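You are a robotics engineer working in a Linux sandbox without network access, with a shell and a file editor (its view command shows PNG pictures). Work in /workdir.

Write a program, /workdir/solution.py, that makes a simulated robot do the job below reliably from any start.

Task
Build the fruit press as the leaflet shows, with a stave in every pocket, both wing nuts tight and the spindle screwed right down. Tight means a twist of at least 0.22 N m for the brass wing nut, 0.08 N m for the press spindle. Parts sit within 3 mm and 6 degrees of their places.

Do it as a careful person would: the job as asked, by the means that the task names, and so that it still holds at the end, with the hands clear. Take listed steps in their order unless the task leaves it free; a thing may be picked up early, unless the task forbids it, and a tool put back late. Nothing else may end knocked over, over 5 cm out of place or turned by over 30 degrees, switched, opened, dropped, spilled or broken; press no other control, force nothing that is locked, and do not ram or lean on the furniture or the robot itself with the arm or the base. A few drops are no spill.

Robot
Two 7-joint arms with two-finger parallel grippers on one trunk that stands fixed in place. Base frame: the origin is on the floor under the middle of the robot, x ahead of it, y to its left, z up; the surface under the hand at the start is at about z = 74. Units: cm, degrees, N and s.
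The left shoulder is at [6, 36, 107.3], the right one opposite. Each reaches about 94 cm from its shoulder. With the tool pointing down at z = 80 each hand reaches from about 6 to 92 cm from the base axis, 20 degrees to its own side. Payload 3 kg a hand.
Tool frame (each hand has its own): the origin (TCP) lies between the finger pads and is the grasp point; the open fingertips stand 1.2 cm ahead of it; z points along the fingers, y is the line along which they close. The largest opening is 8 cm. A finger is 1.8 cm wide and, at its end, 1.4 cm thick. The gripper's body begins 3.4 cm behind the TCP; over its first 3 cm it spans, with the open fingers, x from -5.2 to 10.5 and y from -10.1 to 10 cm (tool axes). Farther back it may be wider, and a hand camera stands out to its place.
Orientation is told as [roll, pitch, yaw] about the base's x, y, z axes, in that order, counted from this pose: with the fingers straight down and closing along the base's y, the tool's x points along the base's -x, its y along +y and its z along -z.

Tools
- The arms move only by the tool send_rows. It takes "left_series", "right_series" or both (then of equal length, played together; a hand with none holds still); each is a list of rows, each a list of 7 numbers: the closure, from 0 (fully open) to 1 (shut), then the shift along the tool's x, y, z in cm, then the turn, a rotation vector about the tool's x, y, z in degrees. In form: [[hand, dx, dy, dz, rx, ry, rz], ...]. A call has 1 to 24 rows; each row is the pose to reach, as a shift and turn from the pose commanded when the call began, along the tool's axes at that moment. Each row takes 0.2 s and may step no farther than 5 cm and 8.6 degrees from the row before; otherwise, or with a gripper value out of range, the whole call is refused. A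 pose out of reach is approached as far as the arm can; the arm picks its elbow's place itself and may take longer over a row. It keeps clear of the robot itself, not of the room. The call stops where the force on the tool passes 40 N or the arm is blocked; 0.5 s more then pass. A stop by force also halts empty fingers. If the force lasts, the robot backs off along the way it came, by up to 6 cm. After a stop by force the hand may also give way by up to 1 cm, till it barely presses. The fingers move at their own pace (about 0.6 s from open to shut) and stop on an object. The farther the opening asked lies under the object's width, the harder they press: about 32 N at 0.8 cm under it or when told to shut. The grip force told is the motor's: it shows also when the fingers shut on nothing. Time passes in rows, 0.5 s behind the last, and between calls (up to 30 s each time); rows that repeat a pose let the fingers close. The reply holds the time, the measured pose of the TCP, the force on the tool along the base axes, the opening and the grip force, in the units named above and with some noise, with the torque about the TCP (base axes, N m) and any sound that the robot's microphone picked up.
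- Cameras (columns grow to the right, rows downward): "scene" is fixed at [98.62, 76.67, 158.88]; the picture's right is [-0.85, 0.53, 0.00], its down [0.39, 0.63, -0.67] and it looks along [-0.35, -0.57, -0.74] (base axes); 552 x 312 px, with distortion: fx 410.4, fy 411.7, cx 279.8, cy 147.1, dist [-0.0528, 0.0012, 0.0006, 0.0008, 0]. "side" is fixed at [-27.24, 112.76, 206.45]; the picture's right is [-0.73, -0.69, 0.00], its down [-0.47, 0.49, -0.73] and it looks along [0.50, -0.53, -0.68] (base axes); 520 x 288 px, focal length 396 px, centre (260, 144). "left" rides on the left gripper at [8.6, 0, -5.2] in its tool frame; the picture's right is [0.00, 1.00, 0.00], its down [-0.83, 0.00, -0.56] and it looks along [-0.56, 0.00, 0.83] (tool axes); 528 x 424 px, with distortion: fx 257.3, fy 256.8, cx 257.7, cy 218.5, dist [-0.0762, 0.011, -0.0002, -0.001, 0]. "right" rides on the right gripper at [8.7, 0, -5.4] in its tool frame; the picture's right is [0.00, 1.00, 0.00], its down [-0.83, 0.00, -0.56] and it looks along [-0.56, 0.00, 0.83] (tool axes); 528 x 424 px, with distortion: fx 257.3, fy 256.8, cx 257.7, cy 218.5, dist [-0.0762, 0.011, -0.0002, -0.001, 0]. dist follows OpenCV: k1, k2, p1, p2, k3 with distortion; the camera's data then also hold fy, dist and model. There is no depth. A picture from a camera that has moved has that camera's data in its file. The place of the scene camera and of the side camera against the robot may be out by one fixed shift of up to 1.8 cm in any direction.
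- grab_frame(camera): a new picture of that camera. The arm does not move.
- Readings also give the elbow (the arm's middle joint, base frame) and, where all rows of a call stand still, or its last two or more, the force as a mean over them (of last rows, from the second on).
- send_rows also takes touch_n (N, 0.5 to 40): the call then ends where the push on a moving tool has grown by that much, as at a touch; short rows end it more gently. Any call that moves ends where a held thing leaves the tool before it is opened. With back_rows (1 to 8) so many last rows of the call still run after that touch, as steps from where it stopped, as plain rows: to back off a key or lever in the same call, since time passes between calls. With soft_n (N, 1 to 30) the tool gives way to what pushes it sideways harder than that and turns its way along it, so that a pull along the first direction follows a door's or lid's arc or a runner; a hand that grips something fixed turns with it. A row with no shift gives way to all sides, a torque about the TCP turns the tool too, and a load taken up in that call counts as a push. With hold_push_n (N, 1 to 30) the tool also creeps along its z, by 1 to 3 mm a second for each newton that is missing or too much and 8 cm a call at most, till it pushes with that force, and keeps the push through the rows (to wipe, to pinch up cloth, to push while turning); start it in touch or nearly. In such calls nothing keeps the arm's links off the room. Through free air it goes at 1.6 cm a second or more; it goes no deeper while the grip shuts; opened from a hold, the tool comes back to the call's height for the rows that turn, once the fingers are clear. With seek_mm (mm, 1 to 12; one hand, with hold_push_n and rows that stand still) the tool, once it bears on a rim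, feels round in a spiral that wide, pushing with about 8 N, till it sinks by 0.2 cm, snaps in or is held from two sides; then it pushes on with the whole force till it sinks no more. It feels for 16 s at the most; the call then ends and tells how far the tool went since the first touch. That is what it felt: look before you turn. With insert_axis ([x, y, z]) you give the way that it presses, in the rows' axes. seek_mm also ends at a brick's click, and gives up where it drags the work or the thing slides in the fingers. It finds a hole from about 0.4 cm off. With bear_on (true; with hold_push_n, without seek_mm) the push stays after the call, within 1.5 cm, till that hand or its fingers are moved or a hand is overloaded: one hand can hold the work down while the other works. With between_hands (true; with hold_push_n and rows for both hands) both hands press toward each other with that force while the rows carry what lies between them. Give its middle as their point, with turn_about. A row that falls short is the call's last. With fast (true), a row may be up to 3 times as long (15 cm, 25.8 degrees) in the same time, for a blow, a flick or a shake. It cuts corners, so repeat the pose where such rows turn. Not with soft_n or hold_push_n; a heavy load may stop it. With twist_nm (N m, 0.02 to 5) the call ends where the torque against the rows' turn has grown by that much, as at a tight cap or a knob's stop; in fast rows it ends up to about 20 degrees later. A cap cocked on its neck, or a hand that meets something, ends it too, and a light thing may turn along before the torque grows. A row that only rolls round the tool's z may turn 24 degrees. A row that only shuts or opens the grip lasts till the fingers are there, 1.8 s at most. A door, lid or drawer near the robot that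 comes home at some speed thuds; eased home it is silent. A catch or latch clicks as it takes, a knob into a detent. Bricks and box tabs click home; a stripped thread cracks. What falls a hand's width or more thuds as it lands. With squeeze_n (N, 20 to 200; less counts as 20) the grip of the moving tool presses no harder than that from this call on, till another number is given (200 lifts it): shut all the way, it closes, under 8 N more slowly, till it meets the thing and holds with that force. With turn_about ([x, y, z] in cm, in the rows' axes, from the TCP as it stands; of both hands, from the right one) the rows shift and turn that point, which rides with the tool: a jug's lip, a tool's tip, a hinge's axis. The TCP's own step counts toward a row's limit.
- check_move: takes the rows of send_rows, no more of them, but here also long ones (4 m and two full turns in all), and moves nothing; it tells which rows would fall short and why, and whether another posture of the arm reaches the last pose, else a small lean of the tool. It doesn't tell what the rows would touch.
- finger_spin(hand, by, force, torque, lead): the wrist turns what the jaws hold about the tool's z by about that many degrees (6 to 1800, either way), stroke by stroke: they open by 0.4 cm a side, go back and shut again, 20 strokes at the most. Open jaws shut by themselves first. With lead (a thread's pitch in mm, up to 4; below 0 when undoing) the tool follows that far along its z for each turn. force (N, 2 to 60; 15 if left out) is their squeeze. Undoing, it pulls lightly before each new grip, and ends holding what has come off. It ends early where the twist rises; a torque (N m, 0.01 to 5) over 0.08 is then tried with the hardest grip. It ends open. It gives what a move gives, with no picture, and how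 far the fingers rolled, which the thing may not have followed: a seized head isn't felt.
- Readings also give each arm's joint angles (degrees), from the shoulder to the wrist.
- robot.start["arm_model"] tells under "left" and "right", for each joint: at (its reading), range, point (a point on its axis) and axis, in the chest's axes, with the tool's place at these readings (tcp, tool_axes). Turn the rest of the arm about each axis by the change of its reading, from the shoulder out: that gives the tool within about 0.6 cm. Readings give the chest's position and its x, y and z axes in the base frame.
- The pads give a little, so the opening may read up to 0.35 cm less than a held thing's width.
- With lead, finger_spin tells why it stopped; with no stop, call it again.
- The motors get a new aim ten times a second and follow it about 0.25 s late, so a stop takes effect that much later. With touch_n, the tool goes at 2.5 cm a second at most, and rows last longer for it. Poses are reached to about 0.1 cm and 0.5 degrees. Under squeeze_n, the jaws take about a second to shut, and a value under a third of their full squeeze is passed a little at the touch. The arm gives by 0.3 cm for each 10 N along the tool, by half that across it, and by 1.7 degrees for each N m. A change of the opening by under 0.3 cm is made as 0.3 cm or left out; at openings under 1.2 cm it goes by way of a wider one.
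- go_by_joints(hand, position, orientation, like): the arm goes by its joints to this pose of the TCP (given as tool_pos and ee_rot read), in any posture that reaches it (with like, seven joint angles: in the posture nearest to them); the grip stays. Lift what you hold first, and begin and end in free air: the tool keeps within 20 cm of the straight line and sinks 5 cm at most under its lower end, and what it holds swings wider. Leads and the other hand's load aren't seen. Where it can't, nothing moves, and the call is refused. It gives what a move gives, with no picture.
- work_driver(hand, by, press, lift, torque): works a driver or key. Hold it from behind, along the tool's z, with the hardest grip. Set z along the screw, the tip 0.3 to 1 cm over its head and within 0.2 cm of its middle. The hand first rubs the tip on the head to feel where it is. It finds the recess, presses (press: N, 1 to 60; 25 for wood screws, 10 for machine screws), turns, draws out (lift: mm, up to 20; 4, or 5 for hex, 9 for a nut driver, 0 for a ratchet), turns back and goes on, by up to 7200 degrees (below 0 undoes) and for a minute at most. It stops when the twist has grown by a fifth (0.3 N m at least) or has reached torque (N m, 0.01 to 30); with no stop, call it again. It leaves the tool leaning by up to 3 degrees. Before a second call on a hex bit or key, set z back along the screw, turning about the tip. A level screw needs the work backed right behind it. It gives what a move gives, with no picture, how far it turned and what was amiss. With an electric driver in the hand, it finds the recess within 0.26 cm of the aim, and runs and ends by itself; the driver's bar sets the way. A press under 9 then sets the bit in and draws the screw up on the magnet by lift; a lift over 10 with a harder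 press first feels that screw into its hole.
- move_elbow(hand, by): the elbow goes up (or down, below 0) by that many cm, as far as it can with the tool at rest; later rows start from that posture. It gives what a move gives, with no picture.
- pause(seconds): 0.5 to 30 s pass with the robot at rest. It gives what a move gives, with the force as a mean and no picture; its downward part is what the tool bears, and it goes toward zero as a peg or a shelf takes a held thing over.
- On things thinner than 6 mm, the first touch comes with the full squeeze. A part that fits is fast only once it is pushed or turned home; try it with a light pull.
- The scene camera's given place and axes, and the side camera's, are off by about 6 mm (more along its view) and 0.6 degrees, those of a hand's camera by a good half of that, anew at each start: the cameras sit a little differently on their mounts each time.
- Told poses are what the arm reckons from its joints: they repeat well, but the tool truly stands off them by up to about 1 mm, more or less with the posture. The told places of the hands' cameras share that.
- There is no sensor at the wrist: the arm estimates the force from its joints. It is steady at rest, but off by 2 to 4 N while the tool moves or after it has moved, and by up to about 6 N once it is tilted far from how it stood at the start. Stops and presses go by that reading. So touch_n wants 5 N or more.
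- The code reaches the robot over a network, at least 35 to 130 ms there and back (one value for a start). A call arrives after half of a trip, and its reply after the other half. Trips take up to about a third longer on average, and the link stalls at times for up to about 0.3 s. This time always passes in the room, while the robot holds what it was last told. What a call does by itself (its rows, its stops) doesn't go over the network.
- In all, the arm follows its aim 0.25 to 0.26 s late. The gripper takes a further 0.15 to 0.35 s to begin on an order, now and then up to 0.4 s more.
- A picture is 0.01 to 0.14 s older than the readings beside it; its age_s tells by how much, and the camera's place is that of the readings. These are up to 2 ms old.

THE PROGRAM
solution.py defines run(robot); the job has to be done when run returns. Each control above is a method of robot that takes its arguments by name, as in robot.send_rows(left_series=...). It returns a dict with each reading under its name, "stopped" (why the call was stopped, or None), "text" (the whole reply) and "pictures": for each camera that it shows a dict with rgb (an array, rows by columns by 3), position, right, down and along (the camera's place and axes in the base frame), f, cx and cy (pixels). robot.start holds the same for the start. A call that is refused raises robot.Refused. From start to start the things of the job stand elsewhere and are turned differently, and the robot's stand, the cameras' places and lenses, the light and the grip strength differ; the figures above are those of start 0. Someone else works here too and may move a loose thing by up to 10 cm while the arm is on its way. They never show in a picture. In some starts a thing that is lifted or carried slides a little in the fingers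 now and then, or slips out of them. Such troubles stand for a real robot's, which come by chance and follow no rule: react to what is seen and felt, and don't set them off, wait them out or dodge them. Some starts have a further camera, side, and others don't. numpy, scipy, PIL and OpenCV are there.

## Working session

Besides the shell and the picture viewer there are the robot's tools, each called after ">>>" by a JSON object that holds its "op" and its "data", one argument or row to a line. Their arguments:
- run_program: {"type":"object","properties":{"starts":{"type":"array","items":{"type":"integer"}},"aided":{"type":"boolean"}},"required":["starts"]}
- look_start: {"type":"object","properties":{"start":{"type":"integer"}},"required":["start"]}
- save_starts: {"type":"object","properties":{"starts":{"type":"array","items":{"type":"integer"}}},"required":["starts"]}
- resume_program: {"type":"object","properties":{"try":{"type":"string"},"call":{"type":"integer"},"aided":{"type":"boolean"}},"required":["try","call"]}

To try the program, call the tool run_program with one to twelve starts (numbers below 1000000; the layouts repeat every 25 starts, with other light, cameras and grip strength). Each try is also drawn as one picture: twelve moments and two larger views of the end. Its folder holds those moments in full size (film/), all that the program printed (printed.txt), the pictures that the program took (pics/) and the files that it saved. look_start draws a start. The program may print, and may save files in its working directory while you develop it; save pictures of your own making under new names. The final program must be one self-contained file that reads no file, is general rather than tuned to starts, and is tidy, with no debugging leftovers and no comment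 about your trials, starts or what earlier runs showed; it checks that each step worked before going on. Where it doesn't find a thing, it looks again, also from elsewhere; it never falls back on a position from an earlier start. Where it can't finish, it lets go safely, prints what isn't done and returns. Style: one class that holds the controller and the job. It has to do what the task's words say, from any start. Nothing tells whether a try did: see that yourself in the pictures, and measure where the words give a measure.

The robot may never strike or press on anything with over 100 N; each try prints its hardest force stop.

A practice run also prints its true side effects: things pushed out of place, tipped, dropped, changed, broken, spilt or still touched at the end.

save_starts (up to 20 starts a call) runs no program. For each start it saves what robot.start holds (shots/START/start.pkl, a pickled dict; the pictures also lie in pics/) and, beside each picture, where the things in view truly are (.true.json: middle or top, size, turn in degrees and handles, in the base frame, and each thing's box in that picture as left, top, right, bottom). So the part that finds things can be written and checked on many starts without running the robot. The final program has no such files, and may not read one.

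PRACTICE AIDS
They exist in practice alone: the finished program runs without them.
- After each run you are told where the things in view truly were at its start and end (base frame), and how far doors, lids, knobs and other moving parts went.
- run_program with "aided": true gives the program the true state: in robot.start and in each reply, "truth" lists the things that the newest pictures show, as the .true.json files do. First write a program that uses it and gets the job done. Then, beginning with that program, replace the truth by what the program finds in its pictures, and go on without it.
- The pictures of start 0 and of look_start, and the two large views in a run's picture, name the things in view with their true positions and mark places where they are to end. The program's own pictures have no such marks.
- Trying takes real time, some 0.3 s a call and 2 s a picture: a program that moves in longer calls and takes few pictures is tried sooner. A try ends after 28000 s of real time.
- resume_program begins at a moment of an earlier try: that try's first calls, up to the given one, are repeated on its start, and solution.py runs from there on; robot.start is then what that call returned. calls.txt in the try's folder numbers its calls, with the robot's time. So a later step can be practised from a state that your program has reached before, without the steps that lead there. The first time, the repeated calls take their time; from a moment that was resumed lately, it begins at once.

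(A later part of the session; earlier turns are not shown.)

```bash
cd /workdir; ls; ls src; wc -l src/*; ls runs | tail -30
```

```text
__pycache__
dev
mk.sh
pics
runs
shots
solution.py
src
start0
tmp
1_geometry.py
2_shapes.py
3_vision.py
4_room.py
5_arms.py
6_eyes.py
7_handling.py
8_job.py
9_main.py
    96 src/1_geometry.py
   284 src/2_shapes.py
   287 src/3_vision.py
   150 src/4_room.py
   151 src/5_arms.py
   325 src/6_eyes.py
   272 src/7_handling.py
   310 src/8_job.py
    34 src/9_main.py
  1909 total
058_start115
059_start116
059_start117
059_start118
059_start119
059_start120
059_start121
059_start122
059_start123
059_start124
059_start125
059_start135
059_start139
060_start103
060_start109
060_start121
060_start125
061_start120
061_start126
061_start127
061_start128
061_start129
061_start130
061_start131
061_start132
061_start133
061_start134
061_start136
061_start137
062_start134
```

```bash
cd /workdir; cat src/6_*.py; cat tmp/q8.py
```

```text
    # ------------------------------------------------------------ eyes

    def known(self, *without):
        """The things whose places on the table and in the press are known, apart from those named."""
        without += (self.load.name,) if self.load else ()
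        return [thing for name, thing in self.things.items() if name not in without and not (thing.lost and thing.kind == "stave")]

    def terrain(self, *without):
        return terrain_of(self.known(*without))

    def gap_to(self, names, points):
        """How near the points come to the things of those names, seen from above."""
        return terrain_of([self.things[name] for name in names]).distance[cells(points)].min()

    def cover(self, near, *without):
        """Points on whatever may hide something near a pose from a camera."""
        points = [transform(thing.pose, SOLIDS[thing.kind]) for thing in self.known("leaflet", *without) if apart(thing.pose, near) < 24]
        if self.load and self.load.name not in without:
            points.append(transform(self.tool(self.load.hand) @ self.load.hold, SOLIDS[self.things[self.load.name].kind]))
        return np.vstack(points) if points else None

    def look(self, hand):
        self.send(hand, [np.eye(4)])
        self.check_load(hand)
        picture = self.robot.grab_frame(camera=hand)["pictures"][hand]
        return make_view(picture, self.lens[hand], self.tool(hand), self.gap(hand))

    def look_at(self, hand, point, distance=24.0, turn=0.0, aside=0.0, pitches=(12, 0, -10, -20, -30)):
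        """A picture of a point from the side that is turned so far from the shoulder's; None if the arm can't get there."""
        terrain = self.terrain()
        for pitch in pitches:
            tool = tool_at(point, bearing(point - SHOULDERS[hand]) + turn, pitch)
            tool = tool @ frame((0, aside, 0) - CAMERA - distance * CAMERA_AXIS)
            tool = raised(tool, max(0.0, 2.0 - self.headroom(hand, tool, terrain)))
            if slack(hand, tool) > 0.5:
                self.travel(hand, tool)
                return self.look(hand)
        return None

    def overview(self, sway=0.0):
        """Two pictures of the table from each hand; the sway moves the places that they are taken from."""
        views = []
        for hand, side in (("right", -1), ("left", 1)):
            for camera, pitch in (((50 + sway, side * (20 - sway), 120 - sway), 14), ((62 - sway, side * (42 + sway), 116), 8)):
                self.travel(hand, tool_at(camera, 0, pitch) @ frame(-CAMERA))
                views.append(self.look(hand))
            if self.lens[hand].table_hue is None:
                self.lens[hand].table_hue = table_hue(views[-2:])
        return views

    def close_views(self, point, distance=24.0, count=2, first=0):
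        """Pictures of a point from different sides, taken by the nearer hand if it is free; the first sides may be left out."""
        views = []
        for hand in sorted(SHOULDERS, key=lambda hand: np.linalg.norm(point - SHOULDERS[hand]) + 30 * bool(self.load and self.load.hand == hand)):
            for turn in np.sign(WRIST_MIDDLE[hand]) * np.array([-15, 60, 150, -95, 20][first:]):
                views += filter(None, [self.look_at(hand, point, distance, turn)])
                if len(views) == count - first:
                    return views
        return views

    def note(self, name, kind, pose, carrier=None):
        self.things[name] = SimpleNamespace(name=name, kind=kind, pose=pose, carrier=carrier, lost=False, misses=0)

    def lose(self, name, trouble):
        self.things[name].lost, self.things[name].carrier = True, None
        raise RuntimeError(trouble)

    def fitted(self, name):
        return self.things[name].carrier == "pan"

    def riders(self, name):
        return [thing for thing in self.things.values() if thing.carrier == name]

    def shift(self, name, pose):
        """Notes a new pose of a thing and of all that stands in it."""
        for thing in self.riders(name):
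            thing.pose = pose @ inverse(self.things[name].pose) @ thing.pose
        self.things[name].pose = pose

    def candidates(self, name, kind, views, around=None):
        """Where the pictures seem to show a thing, near a point or anywhere on the table, the likeliest first."""
        region = (self.front - 1, 103, -72, 68)
        if around is not None:
            region = (max(region[0], around[0] - 17), around[0] + 17, around[1] - 17, around[1] + 17)
        others = [thing for thing in self.known(name) if thing.carrier != name and not thing.lost]
        distance, matches = terrain_of(others).distance, []
        staves = [transform(thing.pose, SOLIDS["stave"]) for thing in others if thing.kind == "stave"]
        cover = np.vstack(staves) if staves else None
        if kind == "stave":
            solids = {thing.name: transform(thing.pose, SOLIDS[thing.kind]) for thing in others if thing.kind != "leaflet"}
            alike = np.vstack([points for other, points in solids.items() if self.things[other].kind in ("stave", "plate", "nut")])
            return [pose for score, pose in detect_staves(views, region, np.vstack(list(solids.values())), alike) if score > 0.1]
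        if kind == "pan":
            matches = [match for some in [views] + [[view] for view in views] for match in detect(some, kind, region, cover=cover)]
            return [fit(views, shape_of(kind), pose, (1, 1, 0, 0, 0, 6), (12, 8, 5, 3), cover=cover)[0]
                    for score, pose in sorted(matches, key=lambda match: -match[0])[:3]]
        for pattern in ("lying spindle", "standing spindle") if kind == "spindle" else (kind,):
            for score, pose in detect(views, pattern, region, 3, lambda at: distance[cells(at)] >= ROOM.get(pattern, 0), cover=cover):
                if pattern == "lying spindle":
                    pose = pose @ SPINDLE_LYING
                elif pattern == "standing spindle" and apart(pose, self.things["block"].pose) < 1.5:
                    pose = raised(pose, BLOCK_TOP - HUB_BOTTOM)
                elif pattern == "standing spindle" and apart(pose, self.things["block"].pose) > 8:
                    continue
                matches.append((score, pose))
        return [pose for score, pose in sorted(matches, key=lambda match: -match[0])[:4]]

    def survey(self):
        """Finds every thing: the large ones in an overview, so that they can't be taken for small ones, then those from near by."""
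        views = self.first_views = self.overview()
        self.front, self.things = table_front(views), {}
        for kind in ("pan", "leaflet", "beam", "hoop", "rack", "plate", "block", "drain"):
            if kind == "leaflet":
                pose = detect(views, kind, (self.things["pan"].pose[0, 3] + 8, 115, -30, 45), yaws=np.arange(-14, 15, 2))[0][1]
            else:
                pose = self.candidates(kind, kind, views)[0]
            self.note(kind, kind, pose)
            for k, slot in enumerate(SLOTS if kind == "rack" else ()):
                self.note(f"stave {k + 1}", "stave", pose @ slot, "rack")
        block = self.things["block"].pose
        views = views + self.close_views(transform(block, UP * 2), 28)
        for name in ("first nut", "second nut", "spindle"):
            self.note(name, name.split()[-1], block)
            if not self.find(name, views):
                raise RuntimeError(f"the {name} is nowhere to be seen")
        across = np.concatenate([transform(thing.pose, SOLIDS[thing.kind])[:, 1] for thing in self.known()])
        self.sides = [table_side(self.first_views, self.front, start) for start in (across.min() - 2, across.max() + 2)]

    def inspect(self, name, count=1):
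        """Measures a thing from near by; tells whether it is where it was last seen."""
        thing = self.things[name]
        middle = transform(thing.pose, (SOLIDS[thing.kind].min(0) + SOLIDS[thing.kind].max(0)) / 2)
        views = self.close_views(middle, 18 + SOLIDS[thing.kind][:, 0].max() / 2, count)
        return bool(views) and self.measure(name, views)

    def homes(self, name):
        """The places that are made for a part, each with the thing that it is in."""
        base = {"stave": "rack", "spindle": "block"}.get(self.things[name].kind)
        taken = [thing.pose for thing in self.riders("rack")]
        seats = {"rack": SLOTS, "block": [upright(z=BLOCK_TOP - HUB_BOTTOM, yaw=yaw) for yaw in range(0, 180, 30)]}.get(base, [])
        homes = [(base, self.things[base].pose @ seat) for seat in seats] + [("pan", self.things["pan"].pose @ seat) for seat in SEATS.get(name, [])[:6]]
        return [(base, pose) for base, pose in homes if base != "rack" or all(apart(pose, other) > 1 for other in taken)]

    def shown_at(self, name, home, views):
        """A part's pose in a place that is made for it, and how well the pictures show it there; 0 if they don't."""
        kind, cover = self.things[name].kind, self.cover(home, name)
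        threaded = kind in THREADS
        spread = (0.1, 0.1, 0.5 * threaded, 0, 0, 10 * threaded)
        pose, share, _ = fit(views, shape_of(kind), home, spread, (10, 7, 5, 3, 2)[0 if threaded else 2:], cover=cover)
        shown = share > 0.45 and apart(pose, home) < 0.4 and colour_share(views, kind, pose, cover) > 0.22
        return pose if threaded else home, share * shown

    def find_at_home(self, name, views):
        """Tells whether a part has come to rest in a place that is made for it, near where it was last seen."""
        thing = self.things[name]
        pose, share, base = best_fit([(None, 0, None)] + [(*self.shown_at(name, home, views), base)
                                                          for base, home in self.homes(name) if apart(home, thing.pose) < 14])
        if share:
            thing.pose, thing.carrier = pose, base
        return share > 0

    def find_ajar(self, name, views):
        """Tells whether one of the flat parts rests on the press, aslant or beside its seat."""
        thing = self.things[name]
        seat = self.things["pan"].pose @ SEATS[name][0]
        if apart(seat, thing.pose) > 14:
            return False
        cover = self.cover(seat, name)
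        pose, share, _ = best_fit(fit(views, shape_of(thing.kind), raised(seat, height), (1, 1, 1, 8, 8, 8 * bool(SYMMETRY[thing.kind])),
                                      (18, 13, 9, 7, 5, 3, 2), cover=cover) for height in (0.5, 1.5, 2.5))
        found = share > 0.6 and colour_share(views, thing.kind, pose, cover) > 0.4
        if found:
            thing.pose = pose
        return found

    def find(self, name, views=None):
        """Looks for a thing round the place where it was last seen, then all over the table; tells whether it was found."""
        thing = self.things[name]
        last, thing.lost, thing.carrier = thing.pose, False, None
        for attempt in range(4):
            around = None if attempt % 2 or views else last[:3, 3]
            views = views or (self.overview(2.0 * attempt) if around is None else self.close_views(around, 30 + 2 * attempt))
            if around is not None and self.find_at_home(name, views):
                return True
            if around is not None and name in ("drain", "hoop", "plate", "beam") and self.find_ajar(name, views):
                return True
            if thing.kind == "stave" and around is not None:
                views += self.close_views(around, 30 + 2 * attempt, 4, len(views))
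            for pose in self.candidates(name, thing.kind, views, around):
                if thing.kind == "rack":
                    pose = pose @ upright(yaw=180 * (abs(wrapped(yaw_of(pose) - yaw_of(last))) > 90))
                self.shift(name, pose)
                if self.inspect(name, 3 if thing.kind == "stave" else 1):
                    return True
            self.shift(name, last)
            views = None
        thing.lost = True
        return False

    def empty_pockets(self):
        filled = [thing.pose for thing in self.riders("pan") if thing.kind == "stave"]
        return [k for k in range(12) if all(apart(self.things["pan"].pose @ POCKETS[k], pose) > 1 for pose in filled)]

    def fit_pan(self, views, mount_spread=None):
        """Measures the pan where it was last seen, and an uncalibrated camera's mount with it; tells whether it is there."""
        pan, spread, empty = self.things["pan"].pose, (1, 1, 0, 0, 0, 4), self.empty_pockets()
        cover = self.cover(pan, "pan")
        if not mount_spread and not views[0].lens.calibrated:
            mount_spread = (0.3, 0.3, 0.7, 0.3, 0.3, 0.3)

        def shape(eye):
            sharp = [(pan_edges(empty), "R"), (post_edges(eye, not self.fitted("beam")), "any")]
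            return sharp if len(empty) > 6 else sharp + edges_of("pan", eye)

        def fine(pose, _, mount):
            return fit(views, shape, pose, spread, (3, 2.5, 2, 1.5), cover=cover, mount_spread=mount_spread, mount=mount)

        pose, share, mount = fine(pan, 0, None)
        if share < 0.85 or mount_spread:
            rough = [fit(views, shape_of("pan"), pan, spread, (16, 11, 7, 4, 3), cover=cover, mount_spread=loose) for loose in {None, mount_spread}]
            pose, share, mount = best_fit([(pose, share, mount)] + [fine(*start) for start in rough])
        there = share > (0.58 if self.riders("pan") and apart(pose, pan) < 0.3 else 0.72)
        if there:
            self.shift("pan", pose)
            if mount_spread:
                views[0].lens.mount = mount
        return there

    def calibrate(self, hand):
        """Finds how the hand's camera sits on its mount, from pictures of the pan taken all round."""
        middle, way = transform(self.things["pan"].pose, UP * PAN_RIM), np.sign(WRIST_MIDDLE[hand])
        views = [self.look_at(hand, middle, distance, way * turn, aside, pitches)
                 for turn, distance, aside, pitches in ((-85, 24, 0, (12, 0)), (0, 23, 10, (0, -10, -20)), (0, 27, -10, (0, -10, -20)),
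                                                        (85, 24, 0, (12, 0)), (170, 23, 9, (15, 25)), (170, 26, -9, (25, 15)))]
        views = [view for view in views if view]
        if len(views) < 3 or not self.fit_pan(views, (0.5, 0.5, 0.7, 0.5, 0.5, 0.5)):
            self.lose("pan", "the pan is not where it was seen")
        self.lens[hand].calibrated = True

    def measure(self, name, views):
        """Measures a thing on the table where it was last seen; tells whether it is there."""
        thing = self.things[name]
        if thing.kind == "pan":
            return self.fit_pan(views)
        if thing.kind == "spindle":
            return self.measure_spindle(views)
        if thing.kind == "stave":
            return self.measure_stave(name, views)
        staves = [inverse(thing.pose) @ stave.pose for stave in self.riders(name)]
        shape = functools.partial(rack_edges, staves=staves) if name == "rack" else shape_of(thing.kind)
        turn = 0 if thing.kind in ("drain", "plate") else 8
        cover = self.cover(thing.pose, name)
        pose, share, _ = best_fit(fit(views, shape, thing.pose, (1, 1, 0, 0, 0, turn), (26, 18, 12, 8, 5, 3, 2, 1.5)[first:], cover=cover)
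                                  for first in (4, 2, 0))
        if share > 0.45:
            self.shift(name, pose)
        return share > 0.45 or thing.kind == "nut" and self.measure_fallen_nut(name, views)

    def measure_fallen_nut(self, name, views):
        thing = self.things[name]
        cover = self.cover(thing.pose, name)
        pose, share, _ = best_fit(fit(views, shape_of("nut"), upright(*thing.pose[:2, 3], TABLE, yaw) @ lying, (1, 1, 0.05, 8, 8, 20),
                                      (12, 8, 5, 3, 2, 1.5), cover=cover) for lying in NUT_LYING for yaw in range(0, 360, 30))
        if share > 0.82:
            thing.pose = resting("nut", pose)
        return share > 0.82

    def confirm(self, name, view):
        if not self.measure(name, [view]):
            self.lose(name, f"the {name} is not where it was seen")

    def measure_spindle(self, views):
        """The spindle either stands or lies on its hub, with either end of its handle down and its tip pointing either way."""
        thing = self.things["spindle"]
        lying, cover = lean_of(thing.pose) > 45, self.cover(thing.pose, "spindle")
        hub = upright(z=HANDLE - 1)
        spread = (0.6, 0.02, 0.6, 0.3, 6, 3) if lying else (0.6, 0.6, 0.05, 0, 0, 10)
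        shape, ways = shape_of("spindle", inverse(hub)), [thing.pose @ hub] + [thing.pose @ hub @ frame(0.7 * UP, rotation((0, 180, 0)))] * lying
        pose, share, _ = best_fit(fit(views, shape, way @ upright(yaw=roll), spread, reaches, way[:3, :3], cover) for way in ways
                                  for roll in ((-9, 0, 9) if lying else range(-28, 29, 14))
                                  for reaches in ((5, 4, 3, 2), (12, 8, 5, 3, 2), (24, 17, 12, 8, 5, 3, 2)))
        if share < 0.6 or lying and colour_share(views, "handle", pose @ inverse(hub), cover) < 0.2:
            return False
        thing.pose = upright(*transform(pose, UP)[:2], TABLE, bearing(pose[:3, 2]) + 90) @ SPINDLE_LYING if lying else pose @ inverse(hub)
        return True

    def measure_stave(self, name, views):
        """A stave outside the rack may lie any way: several pictures tell how, and a single one only checks it."""
        thing, middle = self.things[name], upright(z=STAVE / 2)
        shape, cover, pose = shape_of("stave", inverse(middle)), self.cover(thing.pose, name), thing.pose @ middle
        choices = [thing.pose]
        if len(views) > 1:
            for steps in ([upright(yaw=roll) for roll in range(0, 180, 30)], [upright(z=shift) for shift in (0, -1.6, 1.6)]):
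                pose = best_fit(fit(views, shape, pose @ step, (1, 1, 1, 10, 10, 30), (12, 8, 5, 3, 2), (pose @ step)[:3, :3], cover) for step in steps)[0]
            pose = max((pose @ inverse(middle) @ flip for flip in STAVE_FLIPS), key=lambda flipped: flipped[2, 2])
            level = [resting("stave", pose), resting("stave", pose @ upright(yaw=90)), upright(*pose[:2, 3], TABLE, yaw_of(pose))]
            level += [raised(rest, RACK_TOP) for rest in level]
            choices = [rest for rest in level if abs(transform(rest - pose, [0 * UP, STAVE * UP])).max() < 0.7] or [pose]
        pose, share, _ = best_fit(fit(views, shape, choice @ middle, (0.3, 0.3, 0, 0, 0, 3), (6, 4, 3, 2), cover=cover) for choice in choices)
        if share < 0.5 or colour_share(views, "stave", pose @ inverse(middle), cover) < 0.45:
            return False
        thing.pose = pose @ inverse(middle)
        return True

    def measure_load(self, view):
        """Measures how the part sits in the fingers, where it may have slid or swung; tells whether it was seen."""
        load, axes = self.load, view.tool[:3, :3]
        kind, hold = self.things[load.name].kind, load.hold
        if kind == "stave" and load.grasp.fits:
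            hold = inverse(load.grasp.tool)
            pose = fit([view], shape_of("stave top", hold), raised(view.tool, -0.3), (0, 0, 1, 0, 0, 0), (24, 10, 4), axes)[0]
            pose = fit([view], shape_of("stave tip", hold), pose, (0.4, 0, 0.05, 0, 3, 0), (16, 8, 4, 2), axes)[0]
            pose, share, _ = fit([view], shape_of("held stave", hold), pose, (0.05, 0.08, 0.03, 0.5, 0.3, 0.7), (4, 3, 2), axes)
        else:
            play, turn = (0.03, 5 if load.grasp.fits else 0.7) if kind in THREADS else (0.15, 0.7)
            shape = shape_of(kind, hold)
            steady = best_fit(fit([view], shape, view.tool @ upright(yaw=yaw), (play, 0.05, 0.08, 0.2, 0.4, turn), (7, 5, 3, 2), axes)
                              for yaw in (0, turn, -turn))
            slid = best_fit(fit([view], shape, raised(view.tool, -drop), (0.3, 0.08, 0.3, 0.5, 3, turn), (18, 13, 9, 7, 5, 3, 2)[first:], axes)
                            for drop in (0, 0.5, 1.0) for first in (0, 3))
            way = np.linalg.norm(transform(slid[0] - view.tool, hold[:3, 3]))
            pose, share, _ = slid if slid[1] > steady[1] + 0.08 + 0.06 * way else steady
        if share > 0.45:
            load.hold = inverse(view.tool) @ pose @ hold
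        return share > 0.45
exec(open('/workdir/dev/off.py').read())
H=pickle.load(open('tmp/held.pkl','rb')); med=np.median([h[1] for h in H],0)
S=[h for k,h in enumerate(H) if np.linalg.norm((h[1]-med)[[0,2]])>0.22 or k%3==0]
b=PressBuilder.__new__(PressBuilder); E=[]
for f,loc,_ in S:
    v=loadv(f); b.load=v.d['load']; b.things=v.d['things']; ok=b.measure_load(v); c=transform(b.load.hold,UP*4.5); e=c-loc; E.append(e)
    if not ok or abs(e[0])>0.2 or abs(e[2])>0.22: print(f[5:],ok,loc.round(2),c.round(2),transform(b.load.hold,UP*0).round(2))
E=np.array(E); print(len(E),E.mean(0),E.std(0))
```

```bash
cd /workdir; grep -n "stave top" -B12 -A12 src/2_*.py | head -120; sed -n '/^def fit(/,/^def best_fit/p' src/3_*.py
```

```text
167-        wings = wings[abs(wings[:, 0]) > 0.95]
168-        if eye[2] < 0.25 * np.linalg.norm(eye) or abs(eye[1]) > 0.9 * np.linalg.norm(eye):
169-            body = outline(np.vstack([circle(0.87, 0, 1, 12), circle(0.74, NUT_TOP, 1, 12)])[:, :3], eye, 0.2, 0.1)
170-            return [(np.vstack([body[(abs(body[:, 0]) < 0.5) | (body[:, 2] < 0.1)], wings]), "yellow")]
171-        body = np.vstack([facing(circle(0.87, 0, 1, 24), eye), facing(circle(0.74, NUT_TOP, 1, 24), eye, -1)])
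172-        return [(circle(0.42, NUT_TOP, -1, 14), "R"), (np.vstack([body[abs(body[:, 1]) > 0.4], wings]), "yellow")]
173-    if kind == "block":
174-        return [(rectangle(0.8, 0.8, BLOCK_TOP, -1, 5, 5), "R"), (rectangle(3.2, 3.2, BLOCK_TOP, 1, 8, 8), "any")]
175-    if kind == "stave":
176-        return [(outline(STAVE_CORNERS, eye), "wood")]
177-    if kind == "held stave":
178-        return [(outline(STAVE_CORNERS, eye), "all")] + edges_of("stave tip", eye)
179:    if kind == "stave top":
180-        side = np.sign(eye[0])
181-        return [(line((0.95 * side, -0.3, STAVE), (0.95 * side, 0.3, STAVE), (-side, 0, 0), 10), "yellow")]
182-    if kind == "stave tip":
183-        edges = outline(STAVE_CORNERS, eye, 0.06)
184-        return [(edges[(edges[:, 2] < 0.3) & (abs(edges[:, 4]) > 0.9)], "all")]
185-    if kind == "rack":
186-        return [(outline(corners(10.35, 6.55, 0) + corners(10.35, 6.55, RACK_TOP), eye, 0.25), "dark")]
187-    if kind == "spindle":
188-        handle, bar = outline(HANDLE_CORNERS, eye, 0.3, 0.25), ((-4, -0.7, HANDLE - 0.6), (4, 0.7, HANDLE + 0.6))
189-        handle = handle[abs(handle[:, 0]) > 1.5]
190-        if eye[2] - SPINDLE_TOP > 0.9 * np.linalg.norm(eye[:2]):
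191-            return [(handle, "any"), (circle(1.18, SPINDLE_TOP - 0.08, 1, 30), "grey")]
def fit(views, shape, pose, spread, reaches=(4, 3, 2, 1.5), axes=np.eye(3), cover=None, mount_spread=None, mount=None):
    """Fits a pose to the edges in the views; returns it, the share of its edges that were found, and the mount.

    shape(eye) gives the edges, spread how far each of the six freedoms (along the axes) is likely to be off,
    cover the points of things that may hide it. With mount_spread the camera's mount is fitted as well,
    beginning from the one given or from the one known.
    """
    sigma = np.r_[spread, [] if mount_spread is None else mount_spread]
    free = np.flatnonzero(sigma)
    state = np.r_[np.zeros(6), [] if mount_spread is None else views[0].lens.mount if mount is None else mount]
    depths = [None if cover is None else depth_map(view, cover) for view in views]

    def mount_of(values):
        return None if mount_spread is None else values[6:]

    def misses(values):
        moved = nudged(pose, values, axes)
        return np.concatenate([((project(view, transform(moved, points), mount_of(values)) - pixels) * normals).sum(1)
                               for view, points, pixels, normals in found])

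    for reach in reaches:
        now, found, expected = nudged(pose, state, axes), [], 0
        for view, depth in zip(views, depths):
            eye = camera_pose(view, mount_of(state))[:3, 3]
            for local, name in shape(transform(inverse(now), eye)):
                edges = placed(now, local)
                shown = in_sight(view, project(view, edges[:, :3], mount_of(state)))
                if depth is not None:
                    shown &= np.linalg.norm(edges[:, :3] - view.told[:3, 3], axis=1) < depth[patches(view, edges[:, :3])] + 1.8
                if shown.any():
                    pixels, normals, good = find_edges(view, edges[shown], name, reach, mount_of(state))
                    found.append((view, local[shown][good, :3], pixels[good], normals[good]))
                    expected += shown.sum()
        if sum(len(points) for _, points, _, _ in found) < 8:
            return pose, 0.0, mount_of(state)
        for _ in range(3):
            miss = misses(state)
            slopes = np.stack([(misses(state + 1e-4 * np.eye(len(state))[k]) - miss) / 1e-4 for k in free], 1)
            weight, stiffness = 1 / (1 + (4 * miss / reach) ** 2), (0.35 / sigma[free]) ** 2
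            state[free] -= np.linalg.solve(slopes.T @ (slopes * weight[:, None]) + np.diag(stiffness),
                                           slopes.T @ (miss * weight) + stiffness * state[free])
    return nudged(pose, state, axes), float((abs(misses(state)) < 0.6 * reaches[-1]).sum() / expected), mount_of(state)


def best_fit(fits):
```

```bash
cd /workdir; cat mk.sh; cat dev/off.py | head -40; time python3 tmp/q8.py
```

```text
#!/bin/bash
# mk.sh [experiment]: builds solution.py; with an experiment file adds tracing
cd /workdir; if [ -z "$1" ]; then cat src/[0-9]*.py > solution.py; else cat src/[0-9]*.py dev/trace.py "$@" > solution.py; fi; python3 -m py_compile solution.py && wc -l solution.py
# offline helpers
import glob,pickle,json,sys,time
import os
_src=''.join(open(_f).read() for _f in sorted(glob.glob('/workdir/src/[0-9]*.py'))); _fn=f'/workdir/tmp/all.py'; open(_fn,'w').write(_src); exec(compile(_src,_fn,'exec'))
np.set_printoptions(precision=3,suppress=True,linewidth=170)
def toolof(r,h): return frame(r[h+'_tool_pos'],Rotation.from_euler('xyz',r[h+'_ee_rot'],degrees=True).as_matrix()@TOOL_DOWN)
def lenses(): return {h:SimpleNamespace(mount=np.zeros(6),table_hue=np.zeros(2)) for h in ('left','right')}
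def loadv(f,ls=None):
    f=sorted(glob.glob(f))[0]; d=pickle.load(open(f,'rb')); h='left' if '_left' in f else 'right'
    if ls is None:
        l=SimpleNamespace(mount=d['mount'],table_hue=d['hue'])
    else: l=ls[h]
    l.place=d['place'] if 'place' in d else transform(inverse(toolof(d['read'],h)),d['pic']['position'])
    v=make_view(d['pic'],l,toolof(d['read'],h),d['read'][h+'_finger_gap']); v.hand=h; v.d=d; return v
def tile(ims,cols,out):
    H=max(i.shape[0] for i in ims); W=max(i.shape[1] for i in ims)
    ims=[cv2.copyMakeBorder(i,0,H-i.shape[0],0,W-i.shape[1],0) for i in ims]
    while len(ims)%cols: ims.append(np.zeros_like(ims[0]))
    cv2.imwrite(out,np.vstack([np.hstack(ims[k:k+cols]) for k in range(0,len(ims),cols)]))
def draw(v,shape,pose,sc=3,pad=25,hidden=None):
    im=cv2.resize(v.rgb[:,:,::-1].astype(np.uint8),None,fx=sc,fy=sc,interpolation=cv2.INTER_CUBIC); U=[]; eye=camera_pose(v)[:3,3]
    for E,ch in shape(transform(inverse(pose),eye)):
        P=transform(pose,E[:,:3]); px=project(v,P); ok=in_sight(v,px)
        if hidden: ok&=~hidden(P,eye)
        uv=(px+0.5)*sc-0.5; U.append(uv[ok])
        for u,o in zip(uv,ok): cv2.circle(im,(int(round(u[0])),int(round(u[1]))),1,(0,255,0) if o else (255,0,0),-1)
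    U=np.vstack(U)
    if not len(U): return im[:50,:50]
    lo=np.maximum(U.min(0)-pad,0).astype(int); hi=(U.max(0)+pad).astype(int)
    return im[lo[1]:hi[1],lo[0]:hi[0]]
def xyz(p): return np.r_[p[:3,3],yaw_of(p),lean_of(p)].round(2)
044_start45/v058_left.pkl True [ 0.01 -0.02  4.17] [-0.1   0.01  4.5 ] [-0.14 -0.01  9.  ]
044_start45/v084_left.pkl True [-0.    0.02  4.18] [-0.2   0.03  4.48] [-0.27  0.02  8.98]
044_start47/v068_left.pkl True [-0.07  0.02  4.22] [-0.1   0.01  4.49] [-0.14  0.03  8.99]
044_start49/v047_left.pkl True [-0.03 -0.06  4.22] [-0.11 -0.02  4.5 ] [-0.17 -0.06  9.  ]
044_start49/v065_left.pkl True [-0.11  0.01  4.21] [-0.13  0.05  4.49] [-0.19  0.06  8.99]
045_start51/v054_left.pkl True [ 0.05 -0.03  4.24] [-0.07  0.    4.49] [-0.11 -0.01  8.99]
045_start54/v059_left.pkl True [-0.09  0.11  4.25] [0.13 0.02 3.92] [0.19 0.02 8.42]
049_start73/v054_left.pkl True [-0.01 -0.06  4.18] [-0.1  -0.01  4.49] [-0.15 -0.05  8.99]
049_start73/v072_left.pkl True [-0.   -0.09  4.19] [-0.1   0.02  4.49] [-0.15  0.02  8.99]
049_start77/v048_left.pkl True [ 0.01 -0.03  5.27] [ 0.28 -0.01  4.56] [ 0.4  -0.02  9.06]
049_start78/v058_left.pkl True [-0.03 -0.07  4.18] [0.02 0.01 3.9 ] [0.05 0.01 8.4 ]
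049_start81/v062_left.pkl True [-0.   -0.04  5.19] [ 0.21 -0.03  5.08] [ 0.3  -0.05  9.58]
053_start83/v049_left.pkl True [ 0.06 -0.02  4.24] [-0.1  -0.01  4.51] [-0.14  0.    9.01]
053_start83/v067_left.pkl True [-0.07 -0.    4.1 ] [-0.18 -0.    4.49] [-0.27  0.01  8.99]
053_start88/v045_left.pkl True [ 0.16 -0.05  4.24] [-0.1  -0.02  4.49] [-0.16 -0.05  8.99]
053_start88/v072_left.pkl True [-0.12  0.13  4.22] [-0.26  0.03  4.49] [-0.38  0.07  8.99]
053_start89/v062_left.pkl True [-0.06 -0.04  4.2 ] [-0.1  -0.04  4.48] [-0.15 -0.08  8.98]
053_start90/v044_left.pkl True [0.08 0.02 4.21] [-0.13 -0.02  4.5 ] [-0.18 -0.04  9.  ]
053_start90/v053_left.pkl True [-0.07 -0.11  4.18] [-0.16 -0.01  4.5 ] [-0.22 -0.01  9.  ]
053_start90/v062_left.pkl True [0.1 0.  4.2] [-0.08 -0.02  4.51] [-0.12 -0.05  9.01]
053_start90/v071_left.pkl True [-0.2  -0.08  4.27] [-0.25 -0.01  4.5 ] [-0.34 -0.03  9.  ]
053_start91/v059_left.pkl True [-0.02  0.11  4.21] [-0.12  0.01  4.48] [-0.18  0.04  8.98]
053_start92/v048_left.pkl True [-0.1  -0.1   4.18] [-0.08 -0.01  4.48] [-0.14 -0.03  8.98]
053_start92/v057_left.pkl True [-0.12  0.04  4.23] [-0.21 -0.03  4.5 ] [-0.29 -0.07  9.  ]
057_start102/v045_left.pkl True [ 0.05 -0.01  4.18] [-0.05 -0.03  4.43] [-0.05 -0.04  8.93]
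057_start102/v063_left.pkl True [-0.07 -0.01  4.27] [-0.15  0.01  4.49] [-0.2   0.03  8.99]
057_start83/v049_left.pkl True [ 0.02 -0.03  4.26] [-0.08  0.01  4.5 ] [-0.12  0.03  9.  ]
057_start94/v041_left.pkl True [-0.04 -0.02  4.22] [-0.06 -0.01  4.47] [-0.07 -0.04  8.97]
057_start94/v050_left.pkl True [ 0.07 -0.04  4.16] [-0.02  0.02  4.48] [-0.04  0.01  8.98]
057_start94/v059_left.pkl True [-0.02 -0.04  4.15] [-0.16  0.    4.5 ] [-0.24 -0.02  9.  ]
057_start94/v068_left.pkl True [-0.03 -0.04  4.17] [-0.08  0.06  4.48] [-0.12  0.1   8.98]
057_start98/v038_left.pkl True [ 0.11 -0.01  4.29] [-0.11  0.01  4.5 ] [-0.16  0.02  9.  ]
057_start98/v047_left.pkl True [-0.04  0.06  4.16] [-0.14 -0.02  4.5 ] [-0.2  -0.04  8.99]
057_start98/v065_left.pkl True [-0.06  0.08  4.15] [-0.17  0.01  4.5 ] [-0.24  0.01  9.  ]
061_start126/v042_left.pkl True [ 0.07 -0.02  4.23] [-0.07  0.06  4.49] [-0.11  0.09  8.99]
061_start134/v061_left.pkl True [-0.02 -0.1   4.19] [-0.25  0.01  4.08] [-0.36  0.01  8.58]
061_start134/v063_left.pkl True [0.26 0.03 3.75] [0.18 0.   4.54] [0.23 0.   9.04]
061_start134/v064_left.pkl True [0.17 0.04 3.84] [0.48 0.05 3.61] [0.7  0.03 8.11]
061_start134/v065_left.pkl True [0.17 0.04 3.84] [0.14 0.03 4.56] [0.17 0.05 9.06]
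061_start134/v066_left.pkl True [0.22 0.01 3.77] [0.46 0.02 3.63] [0.66 0.03 8.12]
061_start134/v067_left.pkl True [0.22 0.04 3.8 ] [0.13 0.01 4.57] [0.15 0.01 9.07]
061_start134/v068_left.pkl True [0.23 0.04 3.84] [0.46 0.02 3.62] [0.67 0.01 8.11]
061_start134/v069_left.pkl True [ 0.24 -0.02  3.76] [0.17 0.02 4.56] [0.22 0.02 9.06]
061_start134/v070_left.pkl True [0.2  0.08 3.82] [0.12 0.03 4.57] [0.14 0.03 9.07]
061_start134/v071_left.pkl True [0.2  0.02 3.82] [0.1  0.01 4.52] [0.13 0.   9.02]
061_start134/v072_left.pkl True [0.17 0.05 3.8 ] [0.08 0.01 4.53] [0.1  0.01 9.03]
061_start134/v073_left.pkl True [0.17 0.06 3.75] [ 0.08 -0.    4.52] [ 0.09 -0.01  9.02]
061_start134/v074_left.pkl True [0.26 0.05 3.83] [0.09 0.03 4.54] [0.11 0.04 9.04]
061_start134/v075_left.pkl True [0.24 0.05 3.86] [0.09 0.02 4.54] [0.11 0.02 9.04]
061_start134/v076_left.pkl True [0.14 0.04 3.8 ] [ 0.07 -0.    4.5 ] [ 0.1 -0.   9. ]
061_start134/v077_left.pkl True [0.18 0.01 3.82] [ 0.07 -0.    4.49] [ 0.11 -0.    8.99]
061_start134/v078_left.pkl True [0.15 0.02 3.8 ] [0.03 0.02 4.48] [0.05 0.03 8.98]
061_start137/v042_left.pkl True [-0.06  0.02  4.22] [-0.18  0.06  4.53] [-0.26  0.09  9.03]
061_start137/v051_left.pkl True [-0.04  0.03  4.22] [-0.14  0.    4.5 ] [-0.2   0.01  9.  ]
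061_start137/v060_left.pkl True [-0.01  0.03  4.26] [-0.18  0.08  4.49] [-0.25  0.11  8.99]
061_start137/v065_left.pkl True [ 0.04 -0.03  4.2 ] [-0.16  0.01  4.48] [-0.21 -0.02  8.98]
061_start137/v068_left.pkl True [-0.01 -0.01  4.15] [-0.17  0.05  4.5 ] [-0.24  0.06  9.  ]
061_start137/v077_left.pkl True [-0.11  0.05  4.21] [-0.21  0.03  4.49] [-0.28  0.08  8.99]
495 [0.014 0.004 0.007] [0.076 0.049 0.157]
real	0m22.473s
user	0m21.741s
sys	0m0.325s
```

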